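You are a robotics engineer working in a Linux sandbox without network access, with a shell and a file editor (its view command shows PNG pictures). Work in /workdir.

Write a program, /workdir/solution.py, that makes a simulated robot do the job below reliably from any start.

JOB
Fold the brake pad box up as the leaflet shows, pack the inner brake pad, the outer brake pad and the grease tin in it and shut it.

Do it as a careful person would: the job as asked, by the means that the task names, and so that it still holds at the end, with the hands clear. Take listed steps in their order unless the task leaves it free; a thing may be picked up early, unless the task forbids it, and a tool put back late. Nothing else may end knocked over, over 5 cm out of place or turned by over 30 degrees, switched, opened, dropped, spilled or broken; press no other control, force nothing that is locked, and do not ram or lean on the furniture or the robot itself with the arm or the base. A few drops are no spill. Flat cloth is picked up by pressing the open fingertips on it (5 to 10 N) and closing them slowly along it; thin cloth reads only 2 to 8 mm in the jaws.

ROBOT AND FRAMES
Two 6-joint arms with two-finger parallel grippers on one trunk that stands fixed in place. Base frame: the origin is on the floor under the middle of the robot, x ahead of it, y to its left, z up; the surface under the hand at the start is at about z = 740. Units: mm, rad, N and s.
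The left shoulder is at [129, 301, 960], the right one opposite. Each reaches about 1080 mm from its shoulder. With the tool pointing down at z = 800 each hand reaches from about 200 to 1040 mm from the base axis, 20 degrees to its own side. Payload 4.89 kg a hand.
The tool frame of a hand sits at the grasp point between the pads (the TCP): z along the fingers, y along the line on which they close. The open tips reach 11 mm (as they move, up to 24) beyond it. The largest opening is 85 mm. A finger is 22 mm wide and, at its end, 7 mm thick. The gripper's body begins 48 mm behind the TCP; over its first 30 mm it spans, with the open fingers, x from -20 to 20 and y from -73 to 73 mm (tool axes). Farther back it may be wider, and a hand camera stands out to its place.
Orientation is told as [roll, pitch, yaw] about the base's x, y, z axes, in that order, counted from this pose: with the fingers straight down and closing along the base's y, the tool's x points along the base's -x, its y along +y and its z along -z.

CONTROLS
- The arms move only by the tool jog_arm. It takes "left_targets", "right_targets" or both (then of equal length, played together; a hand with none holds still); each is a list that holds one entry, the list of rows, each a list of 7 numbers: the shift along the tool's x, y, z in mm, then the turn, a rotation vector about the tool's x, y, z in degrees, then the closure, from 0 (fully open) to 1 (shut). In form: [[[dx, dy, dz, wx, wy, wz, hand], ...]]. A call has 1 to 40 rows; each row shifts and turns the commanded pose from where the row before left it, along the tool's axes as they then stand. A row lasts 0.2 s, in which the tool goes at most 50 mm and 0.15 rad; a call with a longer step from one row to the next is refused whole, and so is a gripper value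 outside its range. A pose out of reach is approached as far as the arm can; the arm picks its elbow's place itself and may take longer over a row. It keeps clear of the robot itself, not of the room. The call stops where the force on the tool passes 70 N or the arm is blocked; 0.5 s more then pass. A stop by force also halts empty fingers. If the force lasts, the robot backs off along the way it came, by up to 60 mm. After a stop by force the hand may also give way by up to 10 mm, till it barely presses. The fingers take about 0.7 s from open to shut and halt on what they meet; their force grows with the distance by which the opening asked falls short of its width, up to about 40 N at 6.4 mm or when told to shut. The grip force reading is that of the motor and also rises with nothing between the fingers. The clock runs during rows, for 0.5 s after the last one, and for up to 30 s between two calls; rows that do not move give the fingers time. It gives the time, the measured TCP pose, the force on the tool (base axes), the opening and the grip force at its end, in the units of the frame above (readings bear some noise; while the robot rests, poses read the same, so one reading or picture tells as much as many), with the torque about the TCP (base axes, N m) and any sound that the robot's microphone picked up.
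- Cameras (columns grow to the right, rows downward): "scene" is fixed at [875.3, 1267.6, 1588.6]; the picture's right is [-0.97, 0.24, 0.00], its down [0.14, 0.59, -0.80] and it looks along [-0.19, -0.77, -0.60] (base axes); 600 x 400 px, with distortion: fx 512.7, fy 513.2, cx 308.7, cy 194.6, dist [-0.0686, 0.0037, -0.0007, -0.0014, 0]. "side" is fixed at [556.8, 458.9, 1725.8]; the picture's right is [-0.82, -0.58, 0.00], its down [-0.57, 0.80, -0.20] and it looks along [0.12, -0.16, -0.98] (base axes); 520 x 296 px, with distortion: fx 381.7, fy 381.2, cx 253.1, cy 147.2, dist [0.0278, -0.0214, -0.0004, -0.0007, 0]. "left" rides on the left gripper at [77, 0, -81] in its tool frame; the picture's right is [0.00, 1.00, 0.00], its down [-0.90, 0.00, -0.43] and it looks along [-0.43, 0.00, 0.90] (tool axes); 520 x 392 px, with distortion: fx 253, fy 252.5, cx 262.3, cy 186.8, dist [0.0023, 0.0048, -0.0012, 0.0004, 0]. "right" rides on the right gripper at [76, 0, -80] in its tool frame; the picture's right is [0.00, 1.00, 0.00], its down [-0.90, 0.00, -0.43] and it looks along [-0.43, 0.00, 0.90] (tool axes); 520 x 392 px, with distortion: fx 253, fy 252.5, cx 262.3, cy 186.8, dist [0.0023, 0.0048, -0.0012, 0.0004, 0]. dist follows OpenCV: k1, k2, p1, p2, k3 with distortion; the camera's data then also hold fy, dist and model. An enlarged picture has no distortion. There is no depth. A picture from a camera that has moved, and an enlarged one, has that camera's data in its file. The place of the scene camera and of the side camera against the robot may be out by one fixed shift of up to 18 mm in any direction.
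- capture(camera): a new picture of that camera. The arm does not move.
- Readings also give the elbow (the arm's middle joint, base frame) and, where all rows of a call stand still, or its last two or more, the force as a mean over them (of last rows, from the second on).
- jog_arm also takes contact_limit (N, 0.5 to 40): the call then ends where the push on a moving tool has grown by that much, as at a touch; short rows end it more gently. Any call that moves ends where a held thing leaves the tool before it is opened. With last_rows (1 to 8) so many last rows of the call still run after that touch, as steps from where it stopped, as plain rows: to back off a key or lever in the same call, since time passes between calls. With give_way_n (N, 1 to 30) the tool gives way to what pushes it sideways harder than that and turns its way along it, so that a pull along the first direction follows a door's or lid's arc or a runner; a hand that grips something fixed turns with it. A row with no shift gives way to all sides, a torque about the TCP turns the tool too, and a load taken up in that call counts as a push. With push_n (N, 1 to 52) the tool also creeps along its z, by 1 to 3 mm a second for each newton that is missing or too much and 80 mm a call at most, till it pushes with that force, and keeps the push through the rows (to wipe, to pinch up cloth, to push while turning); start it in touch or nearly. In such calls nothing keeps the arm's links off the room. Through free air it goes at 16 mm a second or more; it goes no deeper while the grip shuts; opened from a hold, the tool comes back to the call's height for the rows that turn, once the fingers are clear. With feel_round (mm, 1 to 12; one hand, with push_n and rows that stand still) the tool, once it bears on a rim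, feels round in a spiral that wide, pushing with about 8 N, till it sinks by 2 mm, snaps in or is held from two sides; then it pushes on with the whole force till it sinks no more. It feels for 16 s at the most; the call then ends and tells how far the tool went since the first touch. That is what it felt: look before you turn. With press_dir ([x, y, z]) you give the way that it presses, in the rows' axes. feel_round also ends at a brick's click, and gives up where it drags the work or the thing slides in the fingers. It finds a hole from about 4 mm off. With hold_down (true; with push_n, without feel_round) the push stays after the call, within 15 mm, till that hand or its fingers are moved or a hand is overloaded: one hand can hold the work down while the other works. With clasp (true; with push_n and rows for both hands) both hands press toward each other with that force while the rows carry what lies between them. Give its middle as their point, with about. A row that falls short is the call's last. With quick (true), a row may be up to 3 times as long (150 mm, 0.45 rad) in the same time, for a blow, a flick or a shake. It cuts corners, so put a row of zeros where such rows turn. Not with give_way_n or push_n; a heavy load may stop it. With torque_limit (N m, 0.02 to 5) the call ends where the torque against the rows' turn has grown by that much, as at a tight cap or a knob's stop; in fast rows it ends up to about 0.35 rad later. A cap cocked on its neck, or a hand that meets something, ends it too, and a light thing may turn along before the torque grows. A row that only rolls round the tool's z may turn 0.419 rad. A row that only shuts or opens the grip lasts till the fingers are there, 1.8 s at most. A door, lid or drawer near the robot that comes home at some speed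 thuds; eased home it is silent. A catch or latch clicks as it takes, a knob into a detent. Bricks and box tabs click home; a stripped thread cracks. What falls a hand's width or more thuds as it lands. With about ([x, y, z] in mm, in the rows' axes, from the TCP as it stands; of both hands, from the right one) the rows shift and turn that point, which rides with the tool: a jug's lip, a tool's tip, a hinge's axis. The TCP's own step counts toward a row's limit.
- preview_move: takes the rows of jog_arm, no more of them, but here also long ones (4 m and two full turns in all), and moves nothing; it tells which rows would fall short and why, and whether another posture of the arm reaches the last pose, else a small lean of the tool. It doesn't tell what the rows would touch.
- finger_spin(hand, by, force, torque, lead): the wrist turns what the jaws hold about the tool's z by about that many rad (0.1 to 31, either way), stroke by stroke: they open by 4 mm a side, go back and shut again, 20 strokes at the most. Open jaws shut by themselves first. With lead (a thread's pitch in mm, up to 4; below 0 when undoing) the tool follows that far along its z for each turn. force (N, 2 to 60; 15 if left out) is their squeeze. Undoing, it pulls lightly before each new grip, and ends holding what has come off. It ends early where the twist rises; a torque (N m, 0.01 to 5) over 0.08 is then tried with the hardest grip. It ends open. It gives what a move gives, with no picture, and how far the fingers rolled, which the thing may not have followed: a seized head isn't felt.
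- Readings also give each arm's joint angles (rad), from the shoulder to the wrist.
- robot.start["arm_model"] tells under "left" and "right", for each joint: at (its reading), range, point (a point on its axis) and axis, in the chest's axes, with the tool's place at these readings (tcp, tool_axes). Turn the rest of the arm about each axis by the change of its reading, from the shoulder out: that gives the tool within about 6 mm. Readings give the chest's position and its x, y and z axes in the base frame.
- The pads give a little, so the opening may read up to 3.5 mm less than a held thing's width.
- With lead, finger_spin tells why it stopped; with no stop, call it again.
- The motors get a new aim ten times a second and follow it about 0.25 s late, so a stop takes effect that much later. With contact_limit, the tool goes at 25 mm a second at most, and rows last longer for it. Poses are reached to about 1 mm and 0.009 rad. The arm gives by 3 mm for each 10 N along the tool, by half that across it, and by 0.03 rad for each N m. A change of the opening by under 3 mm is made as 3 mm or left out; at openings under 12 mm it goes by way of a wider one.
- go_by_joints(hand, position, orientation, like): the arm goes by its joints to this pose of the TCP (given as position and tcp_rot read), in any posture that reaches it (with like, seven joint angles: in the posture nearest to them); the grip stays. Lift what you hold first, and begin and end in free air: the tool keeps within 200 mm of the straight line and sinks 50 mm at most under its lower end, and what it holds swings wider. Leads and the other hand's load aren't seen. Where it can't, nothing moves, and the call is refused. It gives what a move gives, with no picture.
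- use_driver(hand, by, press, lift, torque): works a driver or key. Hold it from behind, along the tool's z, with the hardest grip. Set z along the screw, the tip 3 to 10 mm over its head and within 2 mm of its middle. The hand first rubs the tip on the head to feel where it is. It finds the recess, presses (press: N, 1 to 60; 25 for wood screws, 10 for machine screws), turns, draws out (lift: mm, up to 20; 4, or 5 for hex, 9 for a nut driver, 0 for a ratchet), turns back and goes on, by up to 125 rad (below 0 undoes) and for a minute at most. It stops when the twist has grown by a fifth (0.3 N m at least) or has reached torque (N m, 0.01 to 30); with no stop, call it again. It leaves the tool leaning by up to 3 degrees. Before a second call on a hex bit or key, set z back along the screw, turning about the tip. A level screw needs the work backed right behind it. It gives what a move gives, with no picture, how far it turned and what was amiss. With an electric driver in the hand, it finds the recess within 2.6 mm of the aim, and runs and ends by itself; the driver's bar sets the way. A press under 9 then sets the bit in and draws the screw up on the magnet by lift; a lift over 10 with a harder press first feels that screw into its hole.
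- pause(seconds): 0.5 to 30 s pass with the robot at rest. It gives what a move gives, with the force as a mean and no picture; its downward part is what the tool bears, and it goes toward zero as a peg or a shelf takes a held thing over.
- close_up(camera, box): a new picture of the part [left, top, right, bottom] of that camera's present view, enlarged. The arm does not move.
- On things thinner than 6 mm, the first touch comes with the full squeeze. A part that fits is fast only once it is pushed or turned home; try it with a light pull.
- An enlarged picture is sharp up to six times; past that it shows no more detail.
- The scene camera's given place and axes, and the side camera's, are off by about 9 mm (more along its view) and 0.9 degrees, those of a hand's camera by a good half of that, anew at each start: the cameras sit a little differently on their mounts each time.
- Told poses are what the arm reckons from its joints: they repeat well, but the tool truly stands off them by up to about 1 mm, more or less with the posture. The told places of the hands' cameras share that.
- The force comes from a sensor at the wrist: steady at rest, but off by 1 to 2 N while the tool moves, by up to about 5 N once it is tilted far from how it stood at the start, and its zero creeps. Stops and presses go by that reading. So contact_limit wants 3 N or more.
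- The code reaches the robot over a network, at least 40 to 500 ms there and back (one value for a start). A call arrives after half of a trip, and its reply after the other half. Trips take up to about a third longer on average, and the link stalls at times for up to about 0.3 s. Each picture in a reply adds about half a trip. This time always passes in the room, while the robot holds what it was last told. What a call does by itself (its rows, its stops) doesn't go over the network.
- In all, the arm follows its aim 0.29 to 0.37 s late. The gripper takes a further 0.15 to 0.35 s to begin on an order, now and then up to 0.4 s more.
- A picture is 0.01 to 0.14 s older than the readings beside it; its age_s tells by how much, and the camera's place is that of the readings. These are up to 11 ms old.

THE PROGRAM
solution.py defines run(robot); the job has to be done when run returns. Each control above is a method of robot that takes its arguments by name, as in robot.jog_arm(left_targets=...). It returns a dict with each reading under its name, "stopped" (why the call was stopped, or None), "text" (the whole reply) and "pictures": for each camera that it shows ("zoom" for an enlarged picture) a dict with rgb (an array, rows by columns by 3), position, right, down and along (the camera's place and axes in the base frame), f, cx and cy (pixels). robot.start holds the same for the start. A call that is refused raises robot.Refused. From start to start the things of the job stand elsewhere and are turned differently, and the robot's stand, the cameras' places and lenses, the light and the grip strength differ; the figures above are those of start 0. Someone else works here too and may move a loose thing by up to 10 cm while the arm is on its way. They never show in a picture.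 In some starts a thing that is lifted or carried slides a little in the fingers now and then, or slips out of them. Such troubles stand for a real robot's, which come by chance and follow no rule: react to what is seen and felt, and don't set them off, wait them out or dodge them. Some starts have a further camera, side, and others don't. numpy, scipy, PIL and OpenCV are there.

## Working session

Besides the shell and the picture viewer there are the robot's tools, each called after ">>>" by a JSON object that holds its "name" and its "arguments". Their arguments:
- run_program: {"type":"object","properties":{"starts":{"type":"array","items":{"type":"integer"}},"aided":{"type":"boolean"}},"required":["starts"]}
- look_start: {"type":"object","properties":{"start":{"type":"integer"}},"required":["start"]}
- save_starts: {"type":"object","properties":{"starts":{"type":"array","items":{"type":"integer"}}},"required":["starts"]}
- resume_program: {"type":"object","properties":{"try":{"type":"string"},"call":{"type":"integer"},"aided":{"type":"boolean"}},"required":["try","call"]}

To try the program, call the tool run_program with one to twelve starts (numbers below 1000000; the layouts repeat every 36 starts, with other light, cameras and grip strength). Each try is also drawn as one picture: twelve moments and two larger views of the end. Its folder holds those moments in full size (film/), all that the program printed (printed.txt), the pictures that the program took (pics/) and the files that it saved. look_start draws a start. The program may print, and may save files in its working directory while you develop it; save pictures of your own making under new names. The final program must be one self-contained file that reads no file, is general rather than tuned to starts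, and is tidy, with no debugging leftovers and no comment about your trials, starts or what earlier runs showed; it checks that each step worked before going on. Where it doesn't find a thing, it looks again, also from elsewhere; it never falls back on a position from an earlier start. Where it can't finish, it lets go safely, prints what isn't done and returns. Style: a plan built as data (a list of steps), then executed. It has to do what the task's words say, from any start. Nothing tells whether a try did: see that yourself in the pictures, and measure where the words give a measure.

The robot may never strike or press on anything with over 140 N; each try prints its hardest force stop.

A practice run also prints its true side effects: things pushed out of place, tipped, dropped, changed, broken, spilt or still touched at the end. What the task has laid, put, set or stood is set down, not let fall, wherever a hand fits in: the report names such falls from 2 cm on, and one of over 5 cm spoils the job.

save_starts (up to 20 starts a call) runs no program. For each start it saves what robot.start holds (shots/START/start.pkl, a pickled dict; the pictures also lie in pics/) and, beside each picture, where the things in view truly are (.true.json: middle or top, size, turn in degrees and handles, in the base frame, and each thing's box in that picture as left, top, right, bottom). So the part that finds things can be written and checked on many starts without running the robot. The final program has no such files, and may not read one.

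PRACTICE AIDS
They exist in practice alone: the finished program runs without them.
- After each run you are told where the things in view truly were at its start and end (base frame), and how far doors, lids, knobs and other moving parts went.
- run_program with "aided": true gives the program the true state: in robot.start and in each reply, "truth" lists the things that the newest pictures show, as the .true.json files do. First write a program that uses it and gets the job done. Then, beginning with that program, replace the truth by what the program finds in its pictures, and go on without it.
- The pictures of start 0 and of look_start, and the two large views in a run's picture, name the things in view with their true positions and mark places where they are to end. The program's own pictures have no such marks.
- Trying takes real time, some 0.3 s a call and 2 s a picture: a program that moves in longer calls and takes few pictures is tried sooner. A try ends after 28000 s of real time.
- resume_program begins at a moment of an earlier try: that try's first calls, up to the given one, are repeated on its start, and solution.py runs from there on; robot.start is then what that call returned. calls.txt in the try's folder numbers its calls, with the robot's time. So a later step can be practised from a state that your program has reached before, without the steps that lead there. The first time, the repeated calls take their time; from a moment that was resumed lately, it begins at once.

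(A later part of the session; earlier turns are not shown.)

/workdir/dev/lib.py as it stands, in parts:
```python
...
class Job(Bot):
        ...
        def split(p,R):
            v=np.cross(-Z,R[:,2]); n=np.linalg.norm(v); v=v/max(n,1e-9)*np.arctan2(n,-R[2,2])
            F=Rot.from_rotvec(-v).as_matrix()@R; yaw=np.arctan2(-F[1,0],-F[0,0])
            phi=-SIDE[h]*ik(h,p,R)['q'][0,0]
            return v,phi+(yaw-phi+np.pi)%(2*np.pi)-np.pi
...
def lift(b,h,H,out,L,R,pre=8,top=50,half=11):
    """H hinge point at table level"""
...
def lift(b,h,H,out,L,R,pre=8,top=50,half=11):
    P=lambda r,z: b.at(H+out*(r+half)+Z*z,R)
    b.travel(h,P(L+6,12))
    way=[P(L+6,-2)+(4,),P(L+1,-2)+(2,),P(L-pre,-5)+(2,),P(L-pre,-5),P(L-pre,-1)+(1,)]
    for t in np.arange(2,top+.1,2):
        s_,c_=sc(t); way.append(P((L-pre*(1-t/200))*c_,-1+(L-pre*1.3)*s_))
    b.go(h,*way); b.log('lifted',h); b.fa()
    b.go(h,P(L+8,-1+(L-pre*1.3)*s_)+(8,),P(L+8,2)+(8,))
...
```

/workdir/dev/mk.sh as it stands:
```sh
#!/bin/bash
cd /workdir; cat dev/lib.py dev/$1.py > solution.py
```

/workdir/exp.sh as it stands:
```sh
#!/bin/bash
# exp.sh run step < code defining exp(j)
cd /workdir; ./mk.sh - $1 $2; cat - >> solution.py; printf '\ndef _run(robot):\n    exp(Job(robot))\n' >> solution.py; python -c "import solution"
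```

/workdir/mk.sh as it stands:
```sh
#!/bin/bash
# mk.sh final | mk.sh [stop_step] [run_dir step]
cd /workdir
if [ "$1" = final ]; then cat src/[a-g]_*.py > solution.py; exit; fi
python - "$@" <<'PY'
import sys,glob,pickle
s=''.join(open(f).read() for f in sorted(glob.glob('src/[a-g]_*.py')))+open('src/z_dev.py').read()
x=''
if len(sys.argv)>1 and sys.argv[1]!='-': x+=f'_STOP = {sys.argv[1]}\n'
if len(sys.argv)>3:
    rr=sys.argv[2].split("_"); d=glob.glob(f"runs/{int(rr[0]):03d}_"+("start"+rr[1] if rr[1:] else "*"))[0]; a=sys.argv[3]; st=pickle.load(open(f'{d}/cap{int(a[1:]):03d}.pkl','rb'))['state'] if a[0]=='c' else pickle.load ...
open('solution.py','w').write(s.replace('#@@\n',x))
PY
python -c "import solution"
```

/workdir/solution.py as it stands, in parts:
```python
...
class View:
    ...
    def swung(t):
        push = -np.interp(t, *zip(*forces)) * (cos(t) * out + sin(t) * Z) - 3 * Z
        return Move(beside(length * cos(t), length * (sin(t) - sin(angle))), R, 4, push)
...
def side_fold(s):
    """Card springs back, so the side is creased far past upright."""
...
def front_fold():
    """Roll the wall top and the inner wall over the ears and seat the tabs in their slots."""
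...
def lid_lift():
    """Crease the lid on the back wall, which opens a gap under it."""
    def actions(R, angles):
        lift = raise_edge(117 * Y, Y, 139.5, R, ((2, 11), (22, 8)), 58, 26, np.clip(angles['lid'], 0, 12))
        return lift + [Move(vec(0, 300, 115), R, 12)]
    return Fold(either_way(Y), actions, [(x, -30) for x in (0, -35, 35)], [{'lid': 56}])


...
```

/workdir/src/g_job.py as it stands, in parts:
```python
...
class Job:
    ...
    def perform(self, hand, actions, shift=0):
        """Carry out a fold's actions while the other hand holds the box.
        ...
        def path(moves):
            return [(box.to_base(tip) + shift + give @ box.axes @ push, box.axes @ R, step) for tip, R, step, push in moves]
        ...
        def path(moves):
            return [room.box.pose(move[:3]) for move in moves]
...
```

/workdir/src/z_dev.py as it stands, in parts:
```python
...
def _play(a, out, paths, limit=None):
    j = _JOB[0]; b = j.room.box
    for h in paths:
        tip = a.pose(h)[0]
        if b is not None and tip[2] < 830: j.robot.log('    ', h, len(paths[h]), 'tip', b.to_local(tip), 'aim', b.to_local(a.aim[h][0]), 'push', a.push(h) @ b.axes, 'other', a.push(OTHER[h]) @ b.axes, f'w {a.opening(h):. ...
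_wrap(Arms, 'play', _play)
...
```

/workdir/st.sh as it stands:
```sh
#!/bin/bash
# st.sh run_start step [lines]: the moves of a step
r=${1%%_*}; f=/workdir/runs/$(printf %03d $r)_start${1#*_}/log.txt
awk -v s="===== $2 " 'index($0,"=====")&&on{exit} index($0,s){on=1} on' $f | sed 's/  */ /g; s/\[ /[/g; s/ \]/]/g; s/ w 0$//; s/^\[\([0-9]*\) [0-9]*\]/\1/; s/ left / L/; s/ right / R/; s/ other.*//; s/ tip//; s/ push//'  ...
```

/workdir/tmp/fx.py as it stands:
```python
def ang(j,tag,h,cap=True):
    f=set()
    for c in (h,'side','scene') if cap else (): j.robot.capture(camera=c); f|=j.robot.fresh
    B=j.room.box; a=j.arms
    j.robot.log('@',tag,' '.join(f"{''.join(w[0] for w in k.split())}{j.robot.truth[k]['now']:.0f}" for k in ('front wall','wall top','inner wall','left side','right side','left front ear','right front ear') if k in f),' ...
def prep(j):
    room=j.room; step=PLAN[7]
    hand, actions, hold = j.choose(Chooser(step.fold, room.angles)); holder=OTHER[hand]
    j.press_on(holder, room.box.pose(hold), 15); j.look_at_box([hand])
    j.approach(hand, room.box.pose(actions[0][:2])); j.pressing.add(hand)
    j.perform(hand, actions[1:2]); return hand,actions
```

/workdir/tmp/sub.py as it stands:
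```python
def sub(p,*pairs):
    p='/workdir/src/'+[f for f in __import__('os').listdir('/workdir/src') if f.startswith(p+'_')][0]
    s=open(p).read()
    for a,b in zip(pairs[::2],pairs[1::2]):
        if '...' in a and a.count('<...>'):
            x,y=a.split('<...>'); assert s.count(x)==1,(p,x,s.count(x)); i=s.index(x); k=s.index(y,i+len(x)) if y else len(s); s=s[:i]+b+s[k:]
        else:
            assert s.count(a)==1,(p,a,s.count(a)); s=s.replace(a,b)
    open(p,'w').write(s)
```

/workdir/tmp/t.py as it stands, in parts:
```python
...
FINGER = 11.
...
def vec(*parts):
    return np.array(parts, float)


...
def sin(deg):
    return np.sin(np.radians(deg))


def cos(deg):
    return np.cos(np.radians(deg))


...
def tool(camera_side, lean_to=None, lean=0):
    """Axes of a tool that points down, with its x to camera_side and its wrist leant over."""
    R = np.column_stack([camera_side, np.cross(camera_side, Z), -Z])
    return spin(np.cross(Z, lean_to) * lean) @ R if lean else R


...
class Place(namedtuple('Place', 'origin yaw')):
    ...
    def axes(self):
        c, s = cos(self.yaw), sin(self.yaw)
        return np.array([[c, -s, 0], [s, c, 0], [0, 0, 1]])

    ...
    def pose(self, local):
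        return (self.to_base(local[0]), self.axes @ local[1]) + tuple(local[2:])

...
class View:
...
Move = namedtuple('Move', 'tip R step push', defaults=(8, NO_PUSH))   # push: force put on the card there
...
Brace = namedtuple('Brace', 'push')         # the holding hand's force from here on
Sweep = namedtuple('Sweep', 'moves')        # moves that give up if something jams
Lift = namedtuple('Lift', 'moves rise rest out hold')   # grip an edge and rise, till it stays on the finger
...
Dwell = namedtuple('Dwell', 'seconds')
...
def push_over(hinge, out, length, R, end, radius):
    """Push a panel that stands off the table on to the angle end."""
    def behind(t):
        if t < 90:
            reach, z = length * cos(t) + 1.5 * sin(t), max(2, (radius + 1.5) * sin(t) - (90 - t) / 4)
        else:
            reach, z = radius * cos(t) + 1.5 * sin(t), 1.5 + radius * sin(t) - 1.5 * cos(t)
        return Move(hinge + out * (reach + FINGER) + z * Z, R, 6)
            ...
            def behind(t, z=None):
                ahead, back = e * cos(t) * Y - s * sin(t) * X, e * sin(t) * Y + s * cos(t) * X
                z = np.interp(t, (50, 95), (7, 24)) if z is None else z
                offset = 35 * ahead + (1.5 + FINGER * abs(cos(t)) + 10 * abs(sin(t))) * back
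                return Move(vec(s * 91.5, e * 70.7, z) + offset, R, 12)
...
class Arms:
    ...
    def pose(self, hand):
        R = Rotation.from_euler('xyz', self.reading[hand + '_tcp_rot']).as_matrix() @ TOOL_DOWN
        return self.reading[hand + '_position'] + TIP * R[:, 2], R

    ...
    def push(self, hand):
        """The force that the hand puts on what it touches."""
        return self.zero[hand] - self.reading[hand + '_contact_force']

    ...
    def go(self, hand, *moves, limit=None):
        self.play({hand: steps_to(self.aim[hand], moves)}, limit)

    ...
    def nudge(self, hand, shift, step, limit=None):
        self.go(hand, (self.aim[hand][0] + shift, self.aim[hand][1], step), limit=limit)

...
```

```bash
cd /workdir/tmp; python - <<'EOF'
from sub import sub
sub('d', "Lift = namedtuple('Lift', 'moves rise rest out hold')   # grip an edge and rise, till it stays on the finger",
 "Lift = namedtuple('Lift', 'moves stages away out hold')     # grip an edge and rise, till it stays on the finger",
 "Lift(first, rise, rest + [Dwell(1.5), away], out, forces[-1][1] / 2)]", "Lift(first, (rise, rest + [Dwell(1.5)]), [away], out, forces[-1][1] / 2)]")
sub('g', """        for _ in range(4):
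            shift = self.perform(hand, lift.moves)
            felt = (arms.pose(hand)[0] - touch) @ out * out
            self.perform(hand, lift.rise, shift)
            if -arms.push(hand) @ out > lift.hold:
                self.perform(hand, lift.rest, shift)
                return felt
            arms.nudge(hand, 22 * out, 8)
        raise""", """
        def stays_on(moves, shift):
            self.perform(hand, moves, shift)
            return -arms.push(hand) @ out > lift.hold
        for firmer in (0, .3, .6, .9):
            shift = self.perform(hand, lift.moves)
            felt = (arms.pose(hand)[0] - touch) @ out * out
            lifted_ = all(stays_on(moves, shift - firmer * out) for moves in lift.stages)
            self.perform(hand, lift.away, shift)
            if lifted_:
                return felt
        raise""")
EOF
grep -n "def moves_of" -A14 ../src/*.py; grep -n "def compliance" -A14 ../src/*.py; sed -i 's/tip\[2\] < 830/tip[2] < 870/' ../src/z_dev.py
```

```text
../src/e_plan.py:215:def moves_of(actions):
../src/e_plan.py-216-    parts = [action.moves + action.rise + action.rest if isinstance(action, Lift) else getattr(action, 'moves', [action])
../src/e_plan.py-217-             for action in actions]
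../src/e_plan.py-218-    return [move for part in parts for move in part if isinstance(move, Move)]
../src/e_plan.py-219-
../src/e_plan.py-220-
../src/e_plan.py-221-def key_poses(moves, spacing=35):
../src/e_plan.py-222-    """A thinned list of poses that stands for the moves, with the way in and out from above."""
../src/e_plan.py-223-    kept = [(moves[0].tip + 50 * Z, moves[0].R), (moves[-1].tip + 50 * Z, moves[-1].R)]
../src/e_plan.py-224-    extremes = [pick(moves, key=lambda move: move.tip[i]) for i in range(2) for pick in (min, max)]
../src/e_plan.py-225-    for apart, some in ((5, extremes), (spacing, moves)):
../src/e_plan.py-226-        for move in some:
../src/e_plan.py-227-            if min(np.linalg.norm(move.tip - tip) for tip, _ in kept) > apart:
../src/e_plan.py-228-                kept.append(move[:2])
../src/e_plan.py-229-    return stack(kept)
../src/a_base.py:140:    def compliance(self):
../src/a_base.py-141-        """How far the tip gives for each newton, in the first of the poses."""
../src/a_base.py-142-        z, tip = self.z[0], self.wrist[0] + 266 * self.z[0]
../src/a_base.py-143-        axes = ((Z, self.shoulder), (self.across[0], self.shoulder), (self.across[0], self.elbow),
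../src/a_base.py-144-                (self.across[0], self.knuckle), (self.bend[0], self.wrist), (z, self.wrist))
../src/a_base.py-145-        J = np.array([np.cross(axis, tip - point[0]) for axis, point in axes]).T
../src/a_base.py-146-        return .85 * (J / JOINT_STIFFNESS @ J.T / 1000 + .17 * np.eye(3) + .13 * np.outer(z, z))
../src/a_base.py-147-
../src/a_base.py-148-
../src/a_base.py-149-def gaps(a, ra, b, rb):
../src/a_base.py-150-    """Smallest gap between each set of balls in a and the balls b."""
../src/a_base.py-151-    d2 = (a * a).sum(-1)[..., None] + (b * b).sum(-1) - 2 * a @ b.T
../src/a_base.py-152-    return (np.sqrt(np.maximum(d2, 0)) - ra[:, None] - rb).min((-1, -2))
```

```bash
cd /workdir/tmp; python - <<'EOF'
from sub import sub
sub('e', "parts = [action.moves + action.rise + action.rest if isinstance(action, Lift) else getattr(action, 'moves', [action])\n             for action in actions]",
"parts = [sum(action.stages, action.moves) + action.away if isinstance(action, Lift) else getattr(action, 'moves', [action])\n             for action in actions]")
EOF
cd ..; (cat tmp/fx.py; cat <<'EOF'
def exp(j):
    hand, actions = prep(j); lift=actions[2]; out=j.room.box.axes@lift.out
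    for extra in (-2,-1.3,-.6,0):
        shift=j.perform(hand,lift.moves)
        mv=[m for m in lift.stages[0]+lift.stages[1] if isinstance(m,Move)]
        k0=0
        for k in (11,15,19,23,26,29):
            j.perform(hand,[m._replace(tip=m.tip-extra*lift.out*min(1,(k0+i)/12)) for i,m in enumerate(mv[k0:k])],shift); k0=k
            ang(j,f'{extra} {2*k-2}',hand)
            F=-j.arms.push(hand)@out
            if F<1.5: break
        j.perform(hand,lift.away,shift); ang(j,'away',hand)
        if F>1.5: break
EOF
) | ./exp.sh 85_46 7
```

```text
runs/085_start46 call 206
```

>>> {"name": "resume_program", "arguments": {"try": "085_start46", "call": 206, "aided": true}}

```text
start 46: the program ran to its end; ended at 628 s after 72 calls; force stops 0; side effects: pad box is still touched; picture: runs/088_start46/film.png
truly, at the start (base frame, mm): brake pad box middle [724.0, -54.0, 741.0], turned 91.0 degrees; inner brake pad middle [916.0, -284.0, 749.0], turned -2.0 degrees; brake pad box inside top [722.0, -54.0, 743.0], turned 91.0 degrees; outer brake pad middle [705.0, -301.0, 749.0], turned -43.0 degrees; grease tin middle [577.0, -296.0, 749.0], turned 173.0 degrees; brake pad box right lid wing middle [532.0, 45.0, 741.0], turned to 0.0 degrees (shut 90.0, open 0.0); brake pad box right back ear middle [626.0, 56.0, 741.0], turned to 0.0 degrees (shut 90.0, open 0.0); brake pad box lid middle [537.0, -59.0, 741.0], turned to 0.0 degrees (shut 90.0, open 0.0); brake pad box right side middle [721.0, 59.0, 741.0], turned to 0.0 degrees (shut 90.0, open 0.0); brake pad box back wall middle [628.0, -56.0, 741.0], turned to -0.0 degrees (shut 90.0, open 0.0); brake pad box lid flap middle [451.0, -61.0, 741.0], turned to 0.0 degrees (shut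 90.0, open 0.0); brake pad box left lid wing middle [537.0, -162.0, 741.0], turned to 0.0 degrees (shut 90.0, open 0.0); box leaflet middle [727.0, -484.0, 873.0], turned 180.0 degrees; brake pad box left back ear middle [631.0, -169.0, 741.0], turned to 0.0 degrees (shut 90.0, open 0.0); brake pad box right front ear middle [819.0, 61.0, 741.0], turned to -0.0 degrees (shut 90.0, open 0.0); brake pad box front wall middle [819.0, -52.0, 741.0], turned to -0.0 degrees (shut 90.0, open 0.0)
truly, at the end (base frame, mm): brake pad box middle [631.0, -72.0, 741.0], turned 104.0 degrees; inner brake pad middle [916.0, -284.0, 749.0], turned -2.0 degrees; brake pad box inside top [630.0, -73.0, 743.0], turned 104.0 degrees; outer brake pad middle [705.0, -301.0, 749.0], turned -43.0 degrees; grease tin middle [416.0, -346.0, 749.0], turned 173.0 degrees; brake pad box back wall middle [538.0, -96.0, 741.0], turned to 0.3 degrees (shut 90.0, open 0.0); brake pad box inner wall middle [771.0, -37.0, 749.0], turned to 0.3 degrees (shut 90.0, open 0.0); brake pad box left back ear middle [578.0, -154.0, 762.0], turned to 88.4 degrees (shut 90.0, open 0.0); brake pad box right back ear middle [545.0, -26.0, 762.0], turned to 86.8 degrees (shut 90.0, open 0.0); brake pad box wall top middle [748.0, -43.0, 742.0], turned to 14.4 degrees (shut 90.0, open 0.0); brake pad box left side middle [653.0, -161.0, 763.0], turned to 91.8 degrees (shut 90.0, open 0.0); brake pad box right side middle [609.0, 15.0, 763.0], turned to 92.0 degrees (shut 90.0, open 0.0); brake pad box front wall middle [724.0, -49.0, 741.0], turned to -0.1 degrees (shut 90.0, open 0.0); brake pad box left front ear middle [717.0, -117.0, 762.0], turned to 86.2 degrees (shut 90.0, open 0.0); brake pad box right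 front ear middle [686.0, 7.0, 762.0], turned to 87.2 degrees (shut 90.0, open 0.0); brake pad box lid middle [451.0, -118.0, 742.0], turned to -0.2 degrees (shut 90.0, open 0.0)
truly, parts that move: brake pad box right lid wing turns from 90 (shut) to 0 (open) degrees: 0 at the start, 0 to 0 on the way, 0 at the end; brake pad box right back ear turns from 90 (shut) to 0 (open) degrees: 0 at the start, 0 to 86.9 on the way, 86.8 at the end; brake pad box lid turns from 90 (shut) to 0 (open) degrees: 0 at the start, -0.2 to 0 on the way, -0.2 at the end; brake pad box right side turns from 90 (shut) to 0 (open) degrees: 0 at the start, 0 to 92.1 on the way, 92 at the end; brake pad box back wall turns from 90 (shut) to 0 (open) degrees: -0 at the start, -0 to 0.3 on the way, 0.3 at the end; brake pad box lid flap turns from 90 (shut) to 0 (open) degrees: 0 at the start, 0 to 0.1 on the way, 0.1 at the end; brake pad box left lid wing turns from 90 (shut) to 0 (open) degrees: 0 at the start, 0 to 0.1 on the way, 0.1 at the end; brake pad box left back ear turns from 90 (shut) to 0 (open) degrees: 0 at the start, 0 to 88.4 on the way, 88.4 at the end
```

```bash
cd /workdir; grep '@' runs/088_start46/log.txt | sed 's/ls9.*tip/tip/' | cut -c1-120
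```

```text
[228 594] @ -2 20 fw5 wt4 iw3 tip [-174.1   12.8] F [10.1  0.3]
[232 596] @ -2 28 fw7 wt5 iw5 tip [-173.2   19.2] F [7.7 0.2]
[236 598] @ -2 36 fw8 wt9 iw8 tip [-171.1   25.4] F [11.2 -1.2]
[240 600] @ -2 44 fw1 wt-1 iw-0 tip [-162.3   28.7] F [0.7 0.1]
[244 602] @ away fw1 wt-1 iw-0 tip [-184.7   36.3] F [0.5 0.2]
[254 616] @ -1.3 20 fw5 wt4 iw4 tip [-173.7   13.4] F [11.7  0.2]
[258 618] @ -1.3 28 fw8 wt6 iw5 tip [-172.5   20.4] F [7.9 0.1]
[262 620] @ -1.3 36 fw8 wt9 iw8 tip [-170.5   26.1] F [10.8 -0.9]
[266 622] @ -1.3 44 fw8 wt14 iw13 tip [-167.    32.1] F [12.  -2.2]
[270 624] @ -1.3 50 fw5 wt24 iw15 tip [-163.5   35.2] F [11.9 -3.8]
[274 626] @ -1.3 56 fw1 wt37 iw15 tip [-158.5   37.8] F [ 9.4 -4.2]
[278 628] @ away fw-0 wt14 iw0 tip [-184.4   37. ] F [0.2 0.2]
```

```bash
cd /workdir; sed -i 's/for extra in (-2,-1.3,-.6,0)/for extra in (2.5,)/' solution.py
```

```text
(no output)
```

>>> {"name": "resume_program", "arguments": {"try": "085_start46", "call": 206, "aided": true}}

```text
start 46: the program ran to its end; ended at 605 s after 44 calls; force stops 0; side effects: pad box is still touched; picture: runs/089_start46/film.png
truly, at the start (base frame, mm): brake pad box middle [724.0, -54.0, 741.0], turned 91.0 degrees; inner brake pad middle [916.0, -284.0, 749.0], turned -2.0 degrees; brake pad box inside top [722.0, -54.0, 743.0], turned 91.0 degrees; outer brake pad middle [705.0, -301.0, 749.0], turned -43.0 degrees; grease tin middle [577.0, -296.0, 749.0], turned 173.0 degrees; brake pad box right lid wing middle [532.0, 45.0, 741.0], turned to 0.0 degrees (shut 90.0, open 0.0); brake pad box right back ear middle [626.0, 56.0, 741.0], turned to 0.0 degrees (shut 90.0, open 0.0); brake pad box lid middle [537.0, -59.0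, 741.0], turned to 0.0 degrees (shut 90.0, open 0.0); brake pad box right side middle [721.0, 59.0, 741.0], turned to 0.0 degrees (shut 90.0, open 0.0); brake pad box back wall middle [628.0, -56.0, 741.0], turned to -0.0 degrees (shut 90.0, open 0.0); brake pad box lid flap middle [451.0, -61.0, 741.0], turned to 0.0 degrees (shut 90.0, open 0.0); brake pad box left lid wing middle [537.0, -162.0, 741.0], turned to 0.0 degrees (shut 90.0, open 0.0); box leaflet middle [727.0, -484.0, 873.0], turned 180.0 degrees; brake pad box left back ear middle [631.0, -169.0, 741.0], turned to 0.0 degrees (shut 90.0, open 0.0); brake pad box right front ear middle [819.0, 61.0, 741.0], turned to -0.0 degrees (shut 90.0, open 0.0); brake pad box front wall middle [819.0, -52.0, 741.0], turned to -0.0 degrees (shut 90.0, open 0.0)
truly, at the end (base frame, mm): brake pad box middle [632.0, -72.0, 741.0], turned 104.0 degrees; inner brake pad middle [916.0, -284.0, 749.0], turned -2.0 degrees; brake pad box inside top [630.0, -73.0, 743.0], turned 104.0 degrees; outer brake pad middle [705.0, -301.0, 749.0], turned -43.0 degrees; grease tin middle [416.0, -346.0, 749.0], turned 173.0 degrees; brake pad box back wall middle [539.0, -96.0, 741.0], turned to 0.3 degrees (shut 90.0, open 0.0); brake pad box inner wall middle [771.0, -37.0, 751.0], turned to 0.6 degrees (shut 90.0, open 0.0); brake pad box left back ear middle [579.0, -154.0, 762.0], turned to 88.4 degrees (shut 90.0, open 0.0); brake pad box right back ear middle [546.0, -26.0, 762.0], turned to 86.8 degrees (shut 90.0, open 0.0); brake pad box wall top middle [748.0, -43.0, 743.0], turned to 19.0 degrees (shut 90.0, open 0.0); brake pad box left side middle [654.0, -161.0, 763.0], turned to 91.9 degrees (shut 90.0,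 open 0.0); brake pad box right side middle [609.0, 15.0, 763.0], turned to 92.1 degrees (shut 90.0, open 0.0); brake pad box front wall middle [725.0, -49.0, 742.0], turned to 0.0 degrees (shut 90.0, open 0.0); brake pad box left front ear middle [718.0, -117.0, 762.0], turned to 86.2 degrees (shut 90.0, open 0.0); brake pad box right front ear middle [686.0, 7.0, 762.0], turned to 87.2 degrees (shut 90.0, open 0.0); brake pad box lid middle [451.0, -118.0, 742.0], turned to -0.1 degrees (shut 90.0, open 0.0)
truly, parts that move: brake pad box right lid wing turns from 90 (shut) to 0 (open) degrees: 0 at the start, 0 to 0 on the way, 0 at the end; brake pad box right back ear turns from 90 (shut) to 0 (open) degrees: 0 at the start, 0 to 86.9 on the way, 86.8 at the end; brake pad box lid turns from 90 (shut) to 0 (open) degrees: 0 at the start, -0.1 to 0 on the way, -0.1 at the end; brake pad box right side turns from 90 (shut) to 0 (open) degrees: 0 at the start, 0 to 92.1 on the way, 92.1 at the end; brake pad box back wall turns from 90 (shut) to 0 (open) degrees: -0 at the start, -0 to 0.3 on the way, 0.3 at the end; brake pad box lid flap turns from 90 (shut) to 0 (open) degrees: 0 at the start, 0 to 0.1 on the way, 0.1 at the end; brake pad box left lid wing turns from 90 (shut) to 0 (open) degrees: 0 at the start, 0 to 0.1 on the way, 0.1 at the end; brake pad box left back ear turns from 90 (shut) to 0 (open) degrees: 0 at the start, 0 to 88.4 on the way, 88.4 at the end
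```

```bash
cd /workdir; grep '@' runs/089_start46/log.txt | sed 's/ls9.*tip/tip/' | cut -c1-120
```

```text
[226 592] @ 2.5 20 fw2 wt7 iw7 tip [-173.2   14.8] F [16.3 -1.4]
[230 594] @ 2.5 28 fw3 wt11 iw11 tip [-171.2   21.7] F [14.5 -1.9]
[234 596] @ 2.5 36 fw3 wt16 iw14 tip [-168.3   27.6] F [14.7 -3.5]
[238 598] @ 2.5 44 fw-0 wt30 iw15 tip [-162.8   32.8] F [11.7 -4.9]
[242 600] @ 2.5 50 fw-0 wt37 iw15 tip [-159.1   35.5] F [ 9.6 -4.8]
[246 602] @ 2.5 56 fw-0 wt44 iw15 tip [-154.6   38.4] F [ 7.9 -4.8]
[250 604] @ away fw0 wt19 iw1 tip [-184.3   36.7] F [-0.8  0.2]
```

```bash
cd /workdir; sed -i 's/for extra in (2.5,)/for extra in (5,)/' solution.py
```

```text
(no output)
```

>>> {"name": "resume_program", "arguments": {"try": "085_start46", "call": 206, "aided": true}}

```text
start 46: the program ran to its end; ended at 607 s after 44 calls; force stops 0; side effects: pad box is still touched; picture: runs/090_start46/film.png
truly, at the start (base frame, mm): brake pad box middle [724.0, -54.0, 741.0], turned 91.0 degrees; inner brake pad middle [916.0, -284.0, 749.0], turned -2.0 degrees; brake pad box inside top [722.0, -54.0, 743.0], turned 91.0 degrees; outer brake pad middle [705.0, -301.0, 749.0], turned -43.0 degrees; grease tin middle [577.0, -296.0, 749.0], turned 173.0 degrees; brake pad box right lid wing middle [532.0, 45.0, 741.0], turned to 0.0 degrees (shut 90.0, open 0.0); brake pad box right back ear middle [626.0, 56.0, 741.0], turned to 0.0 degrees (shut 90.0, open 0.0); brake pad box lid middle [537.0, -59.0, 741.0], turned to 0.0 degrees (shut 90.0, open 0.0); brake pad box right side middle [721.0, 59.0, 741.0], turned to 0.0 degrees (shut 90.0, open 0.0); brake pad box back wall middle [628.0, -56.0, 741.0], turned to -0.0 degrees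 (shut 90.0, open 0.0); brake pad box lid flap middle [451.0, -61.0, 741.0], turned to 0.0 degrees (shut 90.0, open 0.0); brake pad box left lid wing middle [537.0, -162.0, 741.0], turned to 0.0 degrees (shut 90.0, open 0.0); box leaflet middle [727.0, -484.0, 873.0], turned 180.0 degrees; brake pad box left back ear middle [631.0, -169.0, 741.0], turned to 0.0 degrees (shut 90.0, open 0.0); brake pad box right front ear middle [819.0, 61.0, 741.0], turned to -0.0 degrees (shut 90.0, open 0.0); brake pad box front wall middle [819.0, -52.0, 741.0], turned to -0.0 degrees (shut 90.0, open 0.0)
truly, at the end (base frame, mm): brake pad box middle [632.0, -73.0, 741.0], turned 104.0 degrees; inner brake pad middle [916.0, -284.0, 749.0], turned -2.0 degrees; brake pad box inside top [630.0, -73.0, 743.0], turned 104.0 degrees; outer brake pad middle [705.0, -301.0, 749.0], turned -43.0 degrees; grease tin middle [416.0, -346.0, 749.0], turned 173.0 degrees; brake pad box back wall middle [539.0, -96.0, 741.0], turned to 0.3 degrees (shut 90.0, open 0.0); brake pad box inner wall middle [771.0, -37.0, 752.0], turned to 0.6 degrees (shut 90.0, open 0.0); brake pad box left back ear middle [579.0, -154.0, 762.0], turned to 88.4 degrees (shut 90.0, open 0.0); brake pad box right back ear middle [546.0, -26.0, 762.0], turned to 86.8 degrees (shut 90.0, open 0.0); brake pad box wall top middle [748.0, -43.0, 743.0], turned to 20.6 degrees (shut 90.0, open 0.0); brake pad box left side middle [654.0, -161.0, 763.0], turned to 91.9 degrees (shut 90.0, open 0.0); brake pad box right side middle [609.0, 15.0, 763.0], turned to 92.1 degrees (shut 90.0, open 0.0); brake pad box front wall middle [725.0, -49.0, 742.0], turned to 0.1 degrees (shut 90.0, open 0.0); brake pad box left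 front ear middle [718.0, -117.0, 762.0], turned to 86.2 degrees (shut 90.0, open 0.0); brake pad box right front ear middle [686.0, 7.0, 762.0], turned to 87.2 degrees (shut 90.0, open 0.0); brake pad box lid middle [451.0, -118.0, 742.0], turned to -0.1 degrees (shut 90.0, open 0.0)
truly, parts that move: brake pad box right lid wing turns from 90 (shut) to 0 (open) degrees: 0 at the start, 0 to 0 on the way, 0 at the end; brake pad box right back ear turns from 90 (shut) to 0 (open) degrees: 0 at the start, 0 to 86.9 on the way, 86.8 at the end; brake pad box lid turns from 90 (shut) to 0 (open) degrees: 0 at the start, -0.1 to 0 on the way, -0.1 at the end; brake pad box right side turns from 90 (shut) to 0 (open) degrees: 0 at the start, 0 to 92.1 on the way, 92.1 at the end; brake pad box back wall turns from 90 (shut) to 0 (open) degrees: -0 at the start, -0 to 0.3 on the way, 0.3 at the end; brake pad box lid flap turns from 90 (shut) to 0 (open) degrees: 0 at the start, 0 to 0.1 on the way, 0.1 at the end; brake pad box left lid wing turns from 90 (shut) to 0 (open) degrees: 0 at the start, 0 to 0.1 on the way, 0.1 at the end; brake pad box left back ear turns from 90 (shut) to 0 (open) degrees: 0 at the start, 0 to 88.4 on the way, 88.4 at the end
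```

```bash
cd /workdir; grep '@' runs/090_start46/log.txt | sed 's/ls9.*tip/tip/' | cut -c1-120
```

```text
[226 593] @ 5 20 fw1 wt10 iw9 tip [-172.7   16.3] F [19.7 -2.2]
[230 596] @ 5 28 fw1 wt14 iw14 tip [-170.1   22.8] F [15.7 -2.5]
[234 598] @ 5 36 fw-0 wt24 iw15 tip [-165.9   28.8] F [14.2 -4.3]
[238 600] @ 5 44 fw-0 wt32 iw15 tip [-161.8   33.8] F [13.  -5.5]
[242 602] @ 5 50 fw-0 wt40 iw15 tip [-157.3   36.3] F [10.1 -5.9]
[246 604] @ 5 56 fw-0 wt47 iw15 tip [-152.8   39.5] F [ 8.7 -5.4]
[250 607] @ away fw0 wt21 iw1 tip [-185.7   36.2] F [0.2 0.3]
```

```bash
cd /workdir/tmp; python - <<'EOF'
from sub import sub
sub('d', "Lift = namedtuple('Lift', 'moves stages away out hold')     # grip an edge and rise, till it stays on the finger",
 "Lift = namedtuple('Lift', 'moves stages away out')      # grip an edge and rise, till it stays on the finger",
 "[away], out, forces[-1][1] / 2)]", "[away], out)]",
 "((8, 17), (28, 6)), 56)", "((8, 17), (28, 11)), 56)",
 "Sweep = namedtuple('Sweep', 'moves')        # moves that give up if something jams", "Sweep = namedtuple('Sweep', 'moves limit')  # moves that give up if something jams",
 "done += [behind(-85, 62), behind(-85), Sweep([behind(t) for t in range(-80, 161, 10)]), Dwell(1.5),\n                         behind(135), behind(110), behind(110, 62)]",
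 "done += [behind(-85, 62), behind(-85), Sweep([behind(t) for t in range(-80, 161, 10)], 12),\n                         Dwell(1.5), behind(135), behind(110), behind(110, 62)]",
 """        return [Move(vec(0, -150, 30), R), Brace(-30 * Z)] + push_over(-74 * Y, -Y, 47, R, 90, 38)[1:] + [
            Move(vec(0, y + FINGER * cos(lean), z + FINGER * sin(lean)), tool(R[:, 0], -Y, lean), 3)
            for y, z, lean in ((-95, 33, 28), (-92, 39, 28), (-84, 42.5, 28), (-76, 45, 28), (-67, 44.5, 28), (-61, 42, 24),
                               (-56, 38, 16), (-51, 32, 8), (-46, 24, 0), (-43, 15, 0), (-43, 4.5, 0))]
""", """        over = [Move(vec(0, y + FINGER * cos(lean), z + FINGER * sin(lean)), tool(R[:, 0], -Y, lean), 3)
                for y, z, lean in ((-95, 33, 28), (-92, 39, 28), (-84, 42.5, 28), (-76, 45, 28), (-67, 44.5, 28),
                                   (-61, 42, 24), (-56, 38, 16), (-51, 32, 8), (-46, 24, 0), (-43, 15, 0), (-43, 4.5, 0))]
        return [Move(vec(0, -150, 30), R), Brace(-30 * Z), Sweep(push_over(-74 * Y, -Y, 47, R, 90, 38)[1:] + over, 30)]
""")
sub('g', "arms.go(hand, *path(action.moves), limit=12)", "arms.go(hand, *path(action.moves), limit=action.limit)",
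"""            return -arms.push(hand) @ out > lift.hold
        for firmer in (0, .3, .6, .9):
            shift = self.perform(hand, lift.moves)
            felt = (arms.pose(hand)[0] - touch) @ out * out
            lifted_ = all(stays_on(moves, shift - firmer * out) for moves in lift.stages)
            self.perform(hand, lift.away, shift)
            if lifted_:
""", """            return -arms.push(hand) @ out > 3
        for firmer in (0, .7, 1.4, 2.1):
            shift = self.perform(hand, lift.moves)
            felt = (arms.pose(hand)[0] - touch) @ out * out
            risen = all(stays_on(moves, shift - firmer * out) for moves in lift.stages)
            self.perform(hand, lift.away, shift)
            if risen:
""")
EOF
cd ..; grep -n "def lift_edge" -A20 src/g_job.py; ./mk.sh; ./st.sh 75_25 8 40
```

```text
393:    def lift_edge(self, hand, lift):
394-        """Gives how far from its seen place the edge was felt."""
395-        arms, box = self.arms, self.room.box
396-        out, touch = box.axes @ lift.out, box.to_base(moves_of(lift.moves)[-1].tip)
397-
398-        def stays_on(moves, shift):
399-            self.perform(hand, moves, shift)
400-            return -arms.push(hand) @ out > 3
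401-        for firmer in (0, .7, 1.4, 2.1):
402-            shift = self.perform(hand, lift.moves)
403-            felt = (arms.pose(hand)[0] - touch) @ out * out
404-            risen = all(stays_on(moves, shift - firmer * out) for moves in lift.stages)
405-            self.perform(hand, lift.away, shift)
406-            if risen:
407-                return felt
408-        raise Trouble('the edge keeps slipping off the finger')
409-
410-    def shove(self, hand, end, shift):
411-        """The finger lifts a little as it pushes, so that the tabs ride over the floor."""
412-        arms, box = self.arms, self.room.box
413-        give, arms.clicks = arms.posture(hand).compliance(), 0
284 ===== 8 fold the lid's Lwing
286 R18 [40.8 169.6 62.9] aim [40. 170.3 62.9] [0.2 -0.1 0.4]
287 R3 [41. 170.8 62.8] aim [40. 170.3 62.9] [-0.1 0.2 0.6]
288 R7 [40.4 170.7 12.8] aim [40. 170.3 12.9] [-0.6 -0.4 -0.5]
289 R2 [40.5 171. 7.] aim [40. 170.3 4.9] [0.8 0.4 -3.6]
290 R3 [40.4 171. 6.7] aim [40. 170.3 -4.2] [2.2 4.3 -18.]
291 R1 [40.5 171.1 6.8] aim [40. 170.3 -1.8] [1.6 2.8 -13.4]
293 see share 1.00 moved 0.9 box [597.2 145.3] 330.7 err [-1.3 0.8] -0.3 | fw=90/89? wt=90/88? iw=90/91 ls=94/92 lfe=88/90? lbe=87/88 rs=95/92 rfe=89/
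294 L5 [-137.9 200.5 56.6] aim [-138.7 200. 57.] [1.1 -0.3 0.5]
295 L3 [-138.2 200. 56.8] aim [-138.7 200. 57.] [0.8 -0.8 0.7]
296 L6 [-138.7 199.5 12.1] aim [-138.7 200. 12.] [-0.2 0.4 -0.6]
297 R7 [40.2 171. 6.5] aim [33.5 164. -27.7] [-6. -5.4 -51.]
298 R2 [40.3 171. 6.5] aim [34.3 166.8 -21.8] [-6.4 -1.7 -43.]
299 R1 [40.2 171. 6.5] aim [34.9 166.9 -23.] [-3.7 0.3 -44.6]
300 L5 [-139.6 198.8 -0.3] aim [-139.2 199.6 -1.7] [0.4 0.2 -2.2]
301 L1 [-139.7 198.9 -0.3] aim [-139.2 199.6 -2.4] [0.9 2.3 -3.9]
302 L6 [-133.4 199.4 -0.3] aim [-133.7 199.1 -4.1] [0.8 -0.1 -8.6]
303 L5 [-132.8 199.1 -0.2] aim [-125.6 200.3 0.1] [20. 0.3 -2.6]
304 L19 [-128.8 198.6 15.7] aim [-121.7 199. 15.6] [19.9 -1.7 -3.2]
305 L8 [-118.5 198.4 22.6] aim [-118.4 199. 22.8] [-0.2 -0. 0.3]
307 L3 [-140.6 199.3 22.8] aim [-140.7 200. 22.6] [-0.3 0.5 -0.1]
309 L42 [-67.9 198.4 6.2] aim [-68.9 198.5 0.6] [-0. -0.9 -11.]
310 L1 [-68. 198.3 6.1] aim [-68.9 198.5 -0.7] [1.3 -0.4 -14.]
312 L29 [-59.8 199.3 49.5] aim [-59.1 200. 50.] [-0.4 0. 0.4]
314 R9 [42.8 173.7 9.6] aim [42.4 173.2 9.6] [0.5 -0.7 0.]
315 R5 [42.7 173.9 70.3] aim [42.4 173.2 69.6] [-0.1 -0.8 0.4]
317 see share 0.98 moved 3.4 box [600.1 145.8] 330.4 err [1.1 0.4] -0.6 | fw=90/89 wt=90/88 iw=90/91 ls=94/92 lfe=88/90 lbe=87/88 lw=94/93 rs=95/92 rf
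```

```bash
cd /workdir/tmp; python - <<'EOF'
from sub import sub
sub('d', "Lift = namedtuple('Lift', 'moves stages away out')      # grip an edge and rise, till it stays on the finger",
 "Lift = namedtuple('Lift', 'moves stages rest out')      # grip an edge and rise, till it stays on the finger",
 "forces=((36, 20), (52, 10)), top=52, clear=6, angle=0):", "forces=((36, 20), (52, 10)), checks=(36,), top=52, clear=6, angle=0):",
 """    forces are pairs of an angle and the force along the panel there.
""", """    forces are pairs of an angle and the force along the panel there; checks are the angles
    at which the edge has to be felt on the finger still.
""",
 """    check = max(forces[0][0], 20)
    rise, rest = ([swung(t) for t in np.arange(*span, 2)] for span in ((angle, check + 1), (check + 2, top + 1)))
""", """    swing = np.arange(angle, top + 1, 2)
    *stages, rest = ([swung(t) for t in part] for part in np.split(swing, np.searchsorted(swing, checks, 'right')))
""",
 "Lift(first, (rise, rest + [Dwell(1.5)]), [away], out)]", "Lift(first, stages, rest + [Dwell(1.5), away], out)]",
 "((8, 17), (28, 11)), 56)", "((8, 17), (28, 11)), (20, 56), 56)",
 "((2, 11), (22, 8)), 58, 26,", "((2, 11), (22, 8)), (21,), 58, 26,")
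sub('e', "sum(action.stages, action.moves) + action.away if isinstance(action, Lift) else getattr(action, 'moves', [action])\n             for action in actions]",
 "sum(action.stages, action.moves) + action.rest if isinstance(action, Lift)\n             else getattr(action, 'moves', [action]) for action in actions]")
sub('g', """            shift = self.perform(hand, lift.moves)
            felt = (arms.pose(hand)[0] - touch) @ out * out
            risen = all(stays_on(moves, shift - firmer * out) for moves in lift.stages)
            self.perform(hand, lift.away, shift)
            if risen:
                return felt
""", """            shift = self.perform(hand, lift.moves) - firmer * out
            felt = (arms.pose(hand)[0] - touch) @ out * out
            if all(stays_on(moves, shift) for moves in lift.stages):
                self.perform(hand, lift.rest, shift)
                return felt
            self.perform(hand, lift.rest[-1:], shift)
""")
EOF
cd ..; ./mk.sh; python - <<'EOF'
import solution as s
for f,a in ((s.front_fold(),s.FLAT),(s.lid_lift(),s.FLAT),(s.side_fold(1),s.FLAT)):
    L=[x for x in f.actions(f.facings[0],a) if isinstance(x,s.Lift)][0]
    print([len(k) for k in L.stages],len(L.rest))
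EOF
```

```text
[11, 18] 2
[11] 21
[19] 10
```

>>> {"name": "run_program", "arguments": {"starts": [82,104,39,43,44,45,49,50,51,52,53,54], "aided": true}}

```text
start 82: the program ran to its end; ended at 1053 s after 414 calls; force stops 0; side effects: none; picture: runs/091_start82/film.png
truly, at the start (base frame, mm): brake pad box middle [724.0, -54.0, 741.0], turned 91.0 degrees; inner brake pad middle [916.0, -284.0, 749.0], turned -2.0 degrees; brake pad box inside top [722.0, -54.0, 743.0], turned 91.0 degrees; outer brake pad middle [705.0, -301.0, 749.0], turned -43.0 degrees; grease tin middle [577.0, -296.0, 749.0], turned 173.0 degrees; brake pad box right lid wing middle [532.0, 45.0, 741.0], turned to 0.0 degrees (shut 90.0, open 0.0); brake pad box right back ear middle [626.0, 56.0, 741.0], turned to 0.0 degrees (shut 90.0, open 0.0); box leaflet middle [727.0, -484.0, 873.0], turned 180.0 degrees; brake pad box lid middle [537.0, -59.0, 741.0], turned to 0.0 degrees (shut 90.0, open 0.0); brake pad box right side middle [721.0, 59.0, 741.0], turned to 0.0 degrees (shut 90.0, open 0.0); brake pad box back wall middle [628.0, -56.0, 741.0], turned to -0.0 degrees (shut 90.0, open 0.0); brake pad box lid flap middle [451.0, -61.0, 741.0], turned to 0.0 degrees (shut 90.0, open 0.0); brake pad box left lid wing middle [537.0, -162.0, 741.0], turned to 0.0 degrees (shut 90.0, open 0.0); brake pad box left back ear middle [631.0, -169.0, 741.0], turned to 0.0 degrees (shut 90.0, open 0.0); brake pad box right front ear middle [819.0, 61.0, 741.0], turned to -0.0 degrees (shut 90.0, open 0.0); brake pad box left side middle [726.0, -167.0, 741.0], turned to 0.0 degrees (shut 90.0, open 0.0)
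truly, at the end (base frame, mm): brake pad box middle [624.0, -80.0, 741.0], turned 102.0 degrees; inner brake pad middle [916.0, -284.0, 749.0], turned -2.0 degrees; brake pad box inside top [623.0, -81.0, 743.0], turned 102.0 degrees; outer brake pad middle [705.0, -301.0, 749.0], turned -43.0 degrees; grease tin middle [577.0, -296.0, 749.0], turned 173.0 degrees; brake pad box left lid wing middle [461.0, -220.0, 742.0], turned to 0.1 degrees (shut 90.0, open 0.0); brake pad box lid flap middle [358.0, -137.0, 742.0], turned to 0.1 degrees (shut 90.0, open 0.0); brake pad box left back ear middle [568.0, -164.0, 766.0], turned to 86.5 degrees (shut 90.0, open 0.0); brake pad box lid middle [442.0, -119.0, 742.0], turned to -0.0 degrees (shut 90.0, open 0.0)
truly, parts that move: brake pad box right lid wing turns from 90 (shut) to 0 (open) degrees: 0 at the start, 0 to 0.2 on the way, 0.1 at the end; brake pad box right back ear turns from 90 (shut) to 0 (open) degrees: 0 at the start, -78.9 to 156 on the way, 86.1 at the end; brake pad box lid turns from 90 (shut) to 0 (open) degrees: 0 at the start, -0.2 to 0.1 on the way, -0 at the end; brake pad box right side turns from 90 (shut) to 0 (open) degrees: 0 at the start, 0 to 161 on the way, 82.9 at the end; brake pad box back wall turns from 90 (shut) to 0 (open) degrees: -0 at the start, -0.1 to 4.9 on the way, 0 at the end; brake pad box lid flap turns from 90 (shut) to 0 (open) degrees: 0 at the start, 0 to 0.2 on the way, 0.1 at the end; brake pad box left lid wing turns from 90 (shut) to 0 (open) degrees: 0 at the start, 0 to 0.2 on the way, 0.1 at the end; brake pad box left back ear turns from 90 (shut) to 0 (open) degrees: 0 at the start, -78.9 to 158.1 on the way, 86.5 at the end
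fold up the front wall and roll it over the ears: the fold doesn't go home
fold up the front wall and roll it over the ears: stopped in row 38 (left hand): the force on the tool changed by as much as was asked; the commanded pose now lies on the row's line, as far along as the tool got
fold up the front wall and roll it over the ears: the front wall stands at 40 degrees
fold up the front wall and roll it over the ears: stopped in row 13 (right hand): the force on the tool changed by as much as was asked; the commanded pose now lies on the row's line, as far along as the tool got
fold up the front wall and roll it over the ears: stopped in row 12 (left hand): the force on the tool changed by as much as was asked; the commanded pose now lies on the row's line, as far along as the tool got
fold up the front wall and roll it over the ears: stopped in row 13 (left hand): the force on the tool changed by as much as was asked; the commanded pose now lies on the row's line, as far along as the tool got
fold up the front wall and roll it over the ears: stopped in row 12 (left hand): the force on the tool changed by as much as was asked; the commanded pose now lies on the row's line, as far along as the tool got
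fold up the front wall and roll it over the ears: stopped in row 14 (left hand): the force on the tool changed by as much as was asked; the commanded pose now lies on the row's line, as far along as the tool got
Not done: fold up the front wall and roll it over the ears; fold the lid's left wing; fold the lid's right wing; fold the lid's flap; crease the lid; raise the back wall; make sure of room for shutting; pack the inner brake pad; pack the outer brake pad; pack the grease tin; shut the lid and tuck in its flap

start 104: the program ran to its end; ended at 1336 s after 522 calls; force stops 0; side effects: none; picture: runs/091_start104/film.png
truly, at the start (base frame, mm): brake pad box middle [798.0, 515.0, 741.0], turned 113.0 degrees; inner brake pad middle [981.0, 362.0, 749.0], turned -27.0 degrees; brake pad box inside top [797.0, 515.0, 743.0], turned 113.0 degrees; outer brake pad middle [881.0, 279.0, 749.0], turned 110.0 degrees; grease tin middle [692.0, 257.0, 749.0], turned 99.0 degrees; brake pad box lid flap middle [547.0, 409.0, 741.0], turned to 0.0 degrees (shut 90.0, open 0.0); brake pad box right lid wing middle [584.0, 537.0, 741.0], turned to 0.0 degrees (shut 90.0, open 0.0); brake pad box lid middle [627.0, 443.0, 741.0], turned to -0.0 degrees (shut 90.0, open 0.0); box leaflet middle [913.0, 53.0, 873.0], turned -137.0 degrees; brake pad box left lid wing middle [664.0, 347.0, 741.0], turned to 0.0 degrees (shut 90.0, open 0.0); brake pad box right back ear middle [667.0, 582.0, 741.0], turned to 0.0 degrees (shut 90.0, open 0.0); brake pad box back wall middle [710.0, 478.0, 741.0], turned to -0.0 degrees (shut 90.0, open 0.0)
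truly, at the end (base frame, mm): brake pad box middle [633.0, 181.0, 741.0], turned 105.0 degrees; inner brake pad middle [644.0, 133.0, 752.0], turned -164.0 degrees; brake pad box inside top [632.0, 180.0, 743.0], turned 105.0 degrees; outer brake pad middle [619.0, 228.0, 752.0], turned -166.0 degrees; grease tin middle [632.0, 180.0, 752.0], turned 160.0 degrees; brake pad box right back ear middle [547.0, 227.0, 762.0], turned to 89.4 degrees (shut 90.0, open 0.0); brake pad box right lid wing middle [606.0, 262.0, 766.0], turned to 94.1 degrees (shut 90.0, open 0.0); brake pad box right side middle [610.0, 269.0, 763.0], turned to 91.3 degrees (shut 90.0, open 0.0)
truly, parts that move: brake pad box lid flap turns from 90 (shut) to 0 (open) degrees: 0 at the start, 0 to 95.4 on the way, 85 at the end; brake pad box right lid wing turns from 90 (shut) to 0 (open) degrees: 0 at the start, 0 to 172 on the way, 94.1 at the end; brake pad box lid turns from 90 (shut) to 0 (open) degrees: -0 at the start, -0.2 to 94.5 on the way, 94.5 at the end; brake pad box left lid wing turns from 90 (shut) to 0 (open) degrees: 0 at the start, 0 to 172 on the way, 94.9 at the end; brake pad box right back ear turns from 90 (shut) to 0 (open) degrees: 0 at the start, -78.9 to 156.4 on the way, 89.4 at the end; brake pad box back wall turns from 90 (shut) to 0 (open) degrees: -0 at the start, -0.3 to 90.6 on the way, 87.2 at the end; brake pad box left side turns from 90 (shut) to 0 (open) degrees: 0 at the start, 0 to 161.2 on the way, 91.5 at the end; brake pad box left front ear turns from 90 (shut) to 0 (open) degrees: -0 at the start, -78.9 to 157.3 on the way, 89.6 at the end
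The box is folded, packed and shut.

start 39: the program ran to its end; ended at 1117 s after 457 calls; force stops 0; side effects: none; picture: runs/091_start39/film.png
truly, at the start (base frame, mm): brake pad box middle [717.0, 27.0, 741.0], turned -20.0 degrees; inner brake pad middle [1055.0, 321.0, 749.0], turned 82.0 degrees; brake pad box inside top [718.0, 29.0, 743.0], turned -20.0 degrees; outer brake pad middle [957.0, 83.0, 749.0], turned -155.0 degrees; grease tin middle [804.0, -214.0, 749.0], turned 82.0 degrees; brake pad box left lid wing middle [685.0, 240.0, 741.0], turned to 0.0 degrees (shut 90.0, open 0.0); brake pad box left front ear middle [577.0, -26.0, 741.0], turned to -0.0 degrees (shut 90.0, open 0.0); brake pad box inner wall middle [667.0, -109.0, 741.0], turned to 0.0 degrees (shut 90.0, open 0.0); brake pad box left back ear middle [644.0, 155.0, 741.0], turned to 0.0 degrees (shut 90.0, open 0.0); brake pad box wall top middle [675.0, -86.0, 741.0], turned to -0.0 degrees (shut 90.0, open 0.0); brake pad box front wall middle [684.0, -63.0, 741.0], turned to -0.0 degrees (shut 90.0, open 0.0); brake pad box lid middle [781.0, 202.0, 741.0], turned to 0.0 degrees (shut 90.0, open 0.0); brake pad box lid flap middle [811.0, 283.0, 741.0], turned to 0.0 degrees (shut 90.0, open 0.0); brake pad box back wall middle [750.0, 117.0, 741.0], turned to -0.0 degrees (shut 90.0, open 0.0); brake pad box left side middle [611.0, 66.0, 741.0], turned to 0.0 degrees (shut 90.0, open 0.0); brake pad box right front ear middle [789.0, -104.0, 741.0], turned to -0.0 degrees (shut 90.0, open 0.0)
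truly, at the end (base frame, mm): brake pad box middle [650.0, -42.0, 741.0], turned -23.0 degrees; inner brake pad middle [609.0, -18.0, 752.0], turned 65.0 degrees; brake pad box inside top [651.0, -40.0, 743.0], turned -23.0 degrees; outer brake pad middle [699.0, -56.0, 752.0], turned -112.0 degrees; grease tin middle [649.0, -39.0, 752.0], turned 92.0 degrees
truly, parts that move: brake pad box left lid wing turns from 90 (shut) to 0 (open) degrees: 0 at the start, 0 to 172 on the way, 95.9 at the end; brake pad box left front ear turns from 90 (shut) to 0 (open) degrees: -0 at the start, -77.9 to 156.6 on the way, 89.6 at the end; brake pad box inner wall turns from 90 (shut) to 0 (open) degrees: 0 at the start, 0 to 99 on the way, 91.2 at the end; brake pad box left back ear turns from 90 (shut) to 0 (open) degrees: 0 at the start, -77.9 to 157.3 on the way, 89.4 at the end; brake pad box wall top turns from 90 (shut) to 0 (open) degrees: -0 at the start, -0 to 98.8 on the way, 87.9 at the end; brake pad box front wall turns from 90 (shut) to 0 (open) degrees: -0 at the start, -0 to 90.6 on the way, 89.3 at the end; brake pad box lid turns from 90 (shut) to 0 (open) degrees: 0 at the start, -0.2 to 94.1 on the way, 94.1 at the end; brake pad box lid flap turns from 90 (shut) to 0 (open) degrees: 0 at the start, 0 to 95.5 on the way, 85.4 at the end
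The box is folded, packed and shut.

start 43: the program ran to its end; ended at 1181 s after 485 calls; force stops 0; side effects: none; picture: runs/091_start43/film.png
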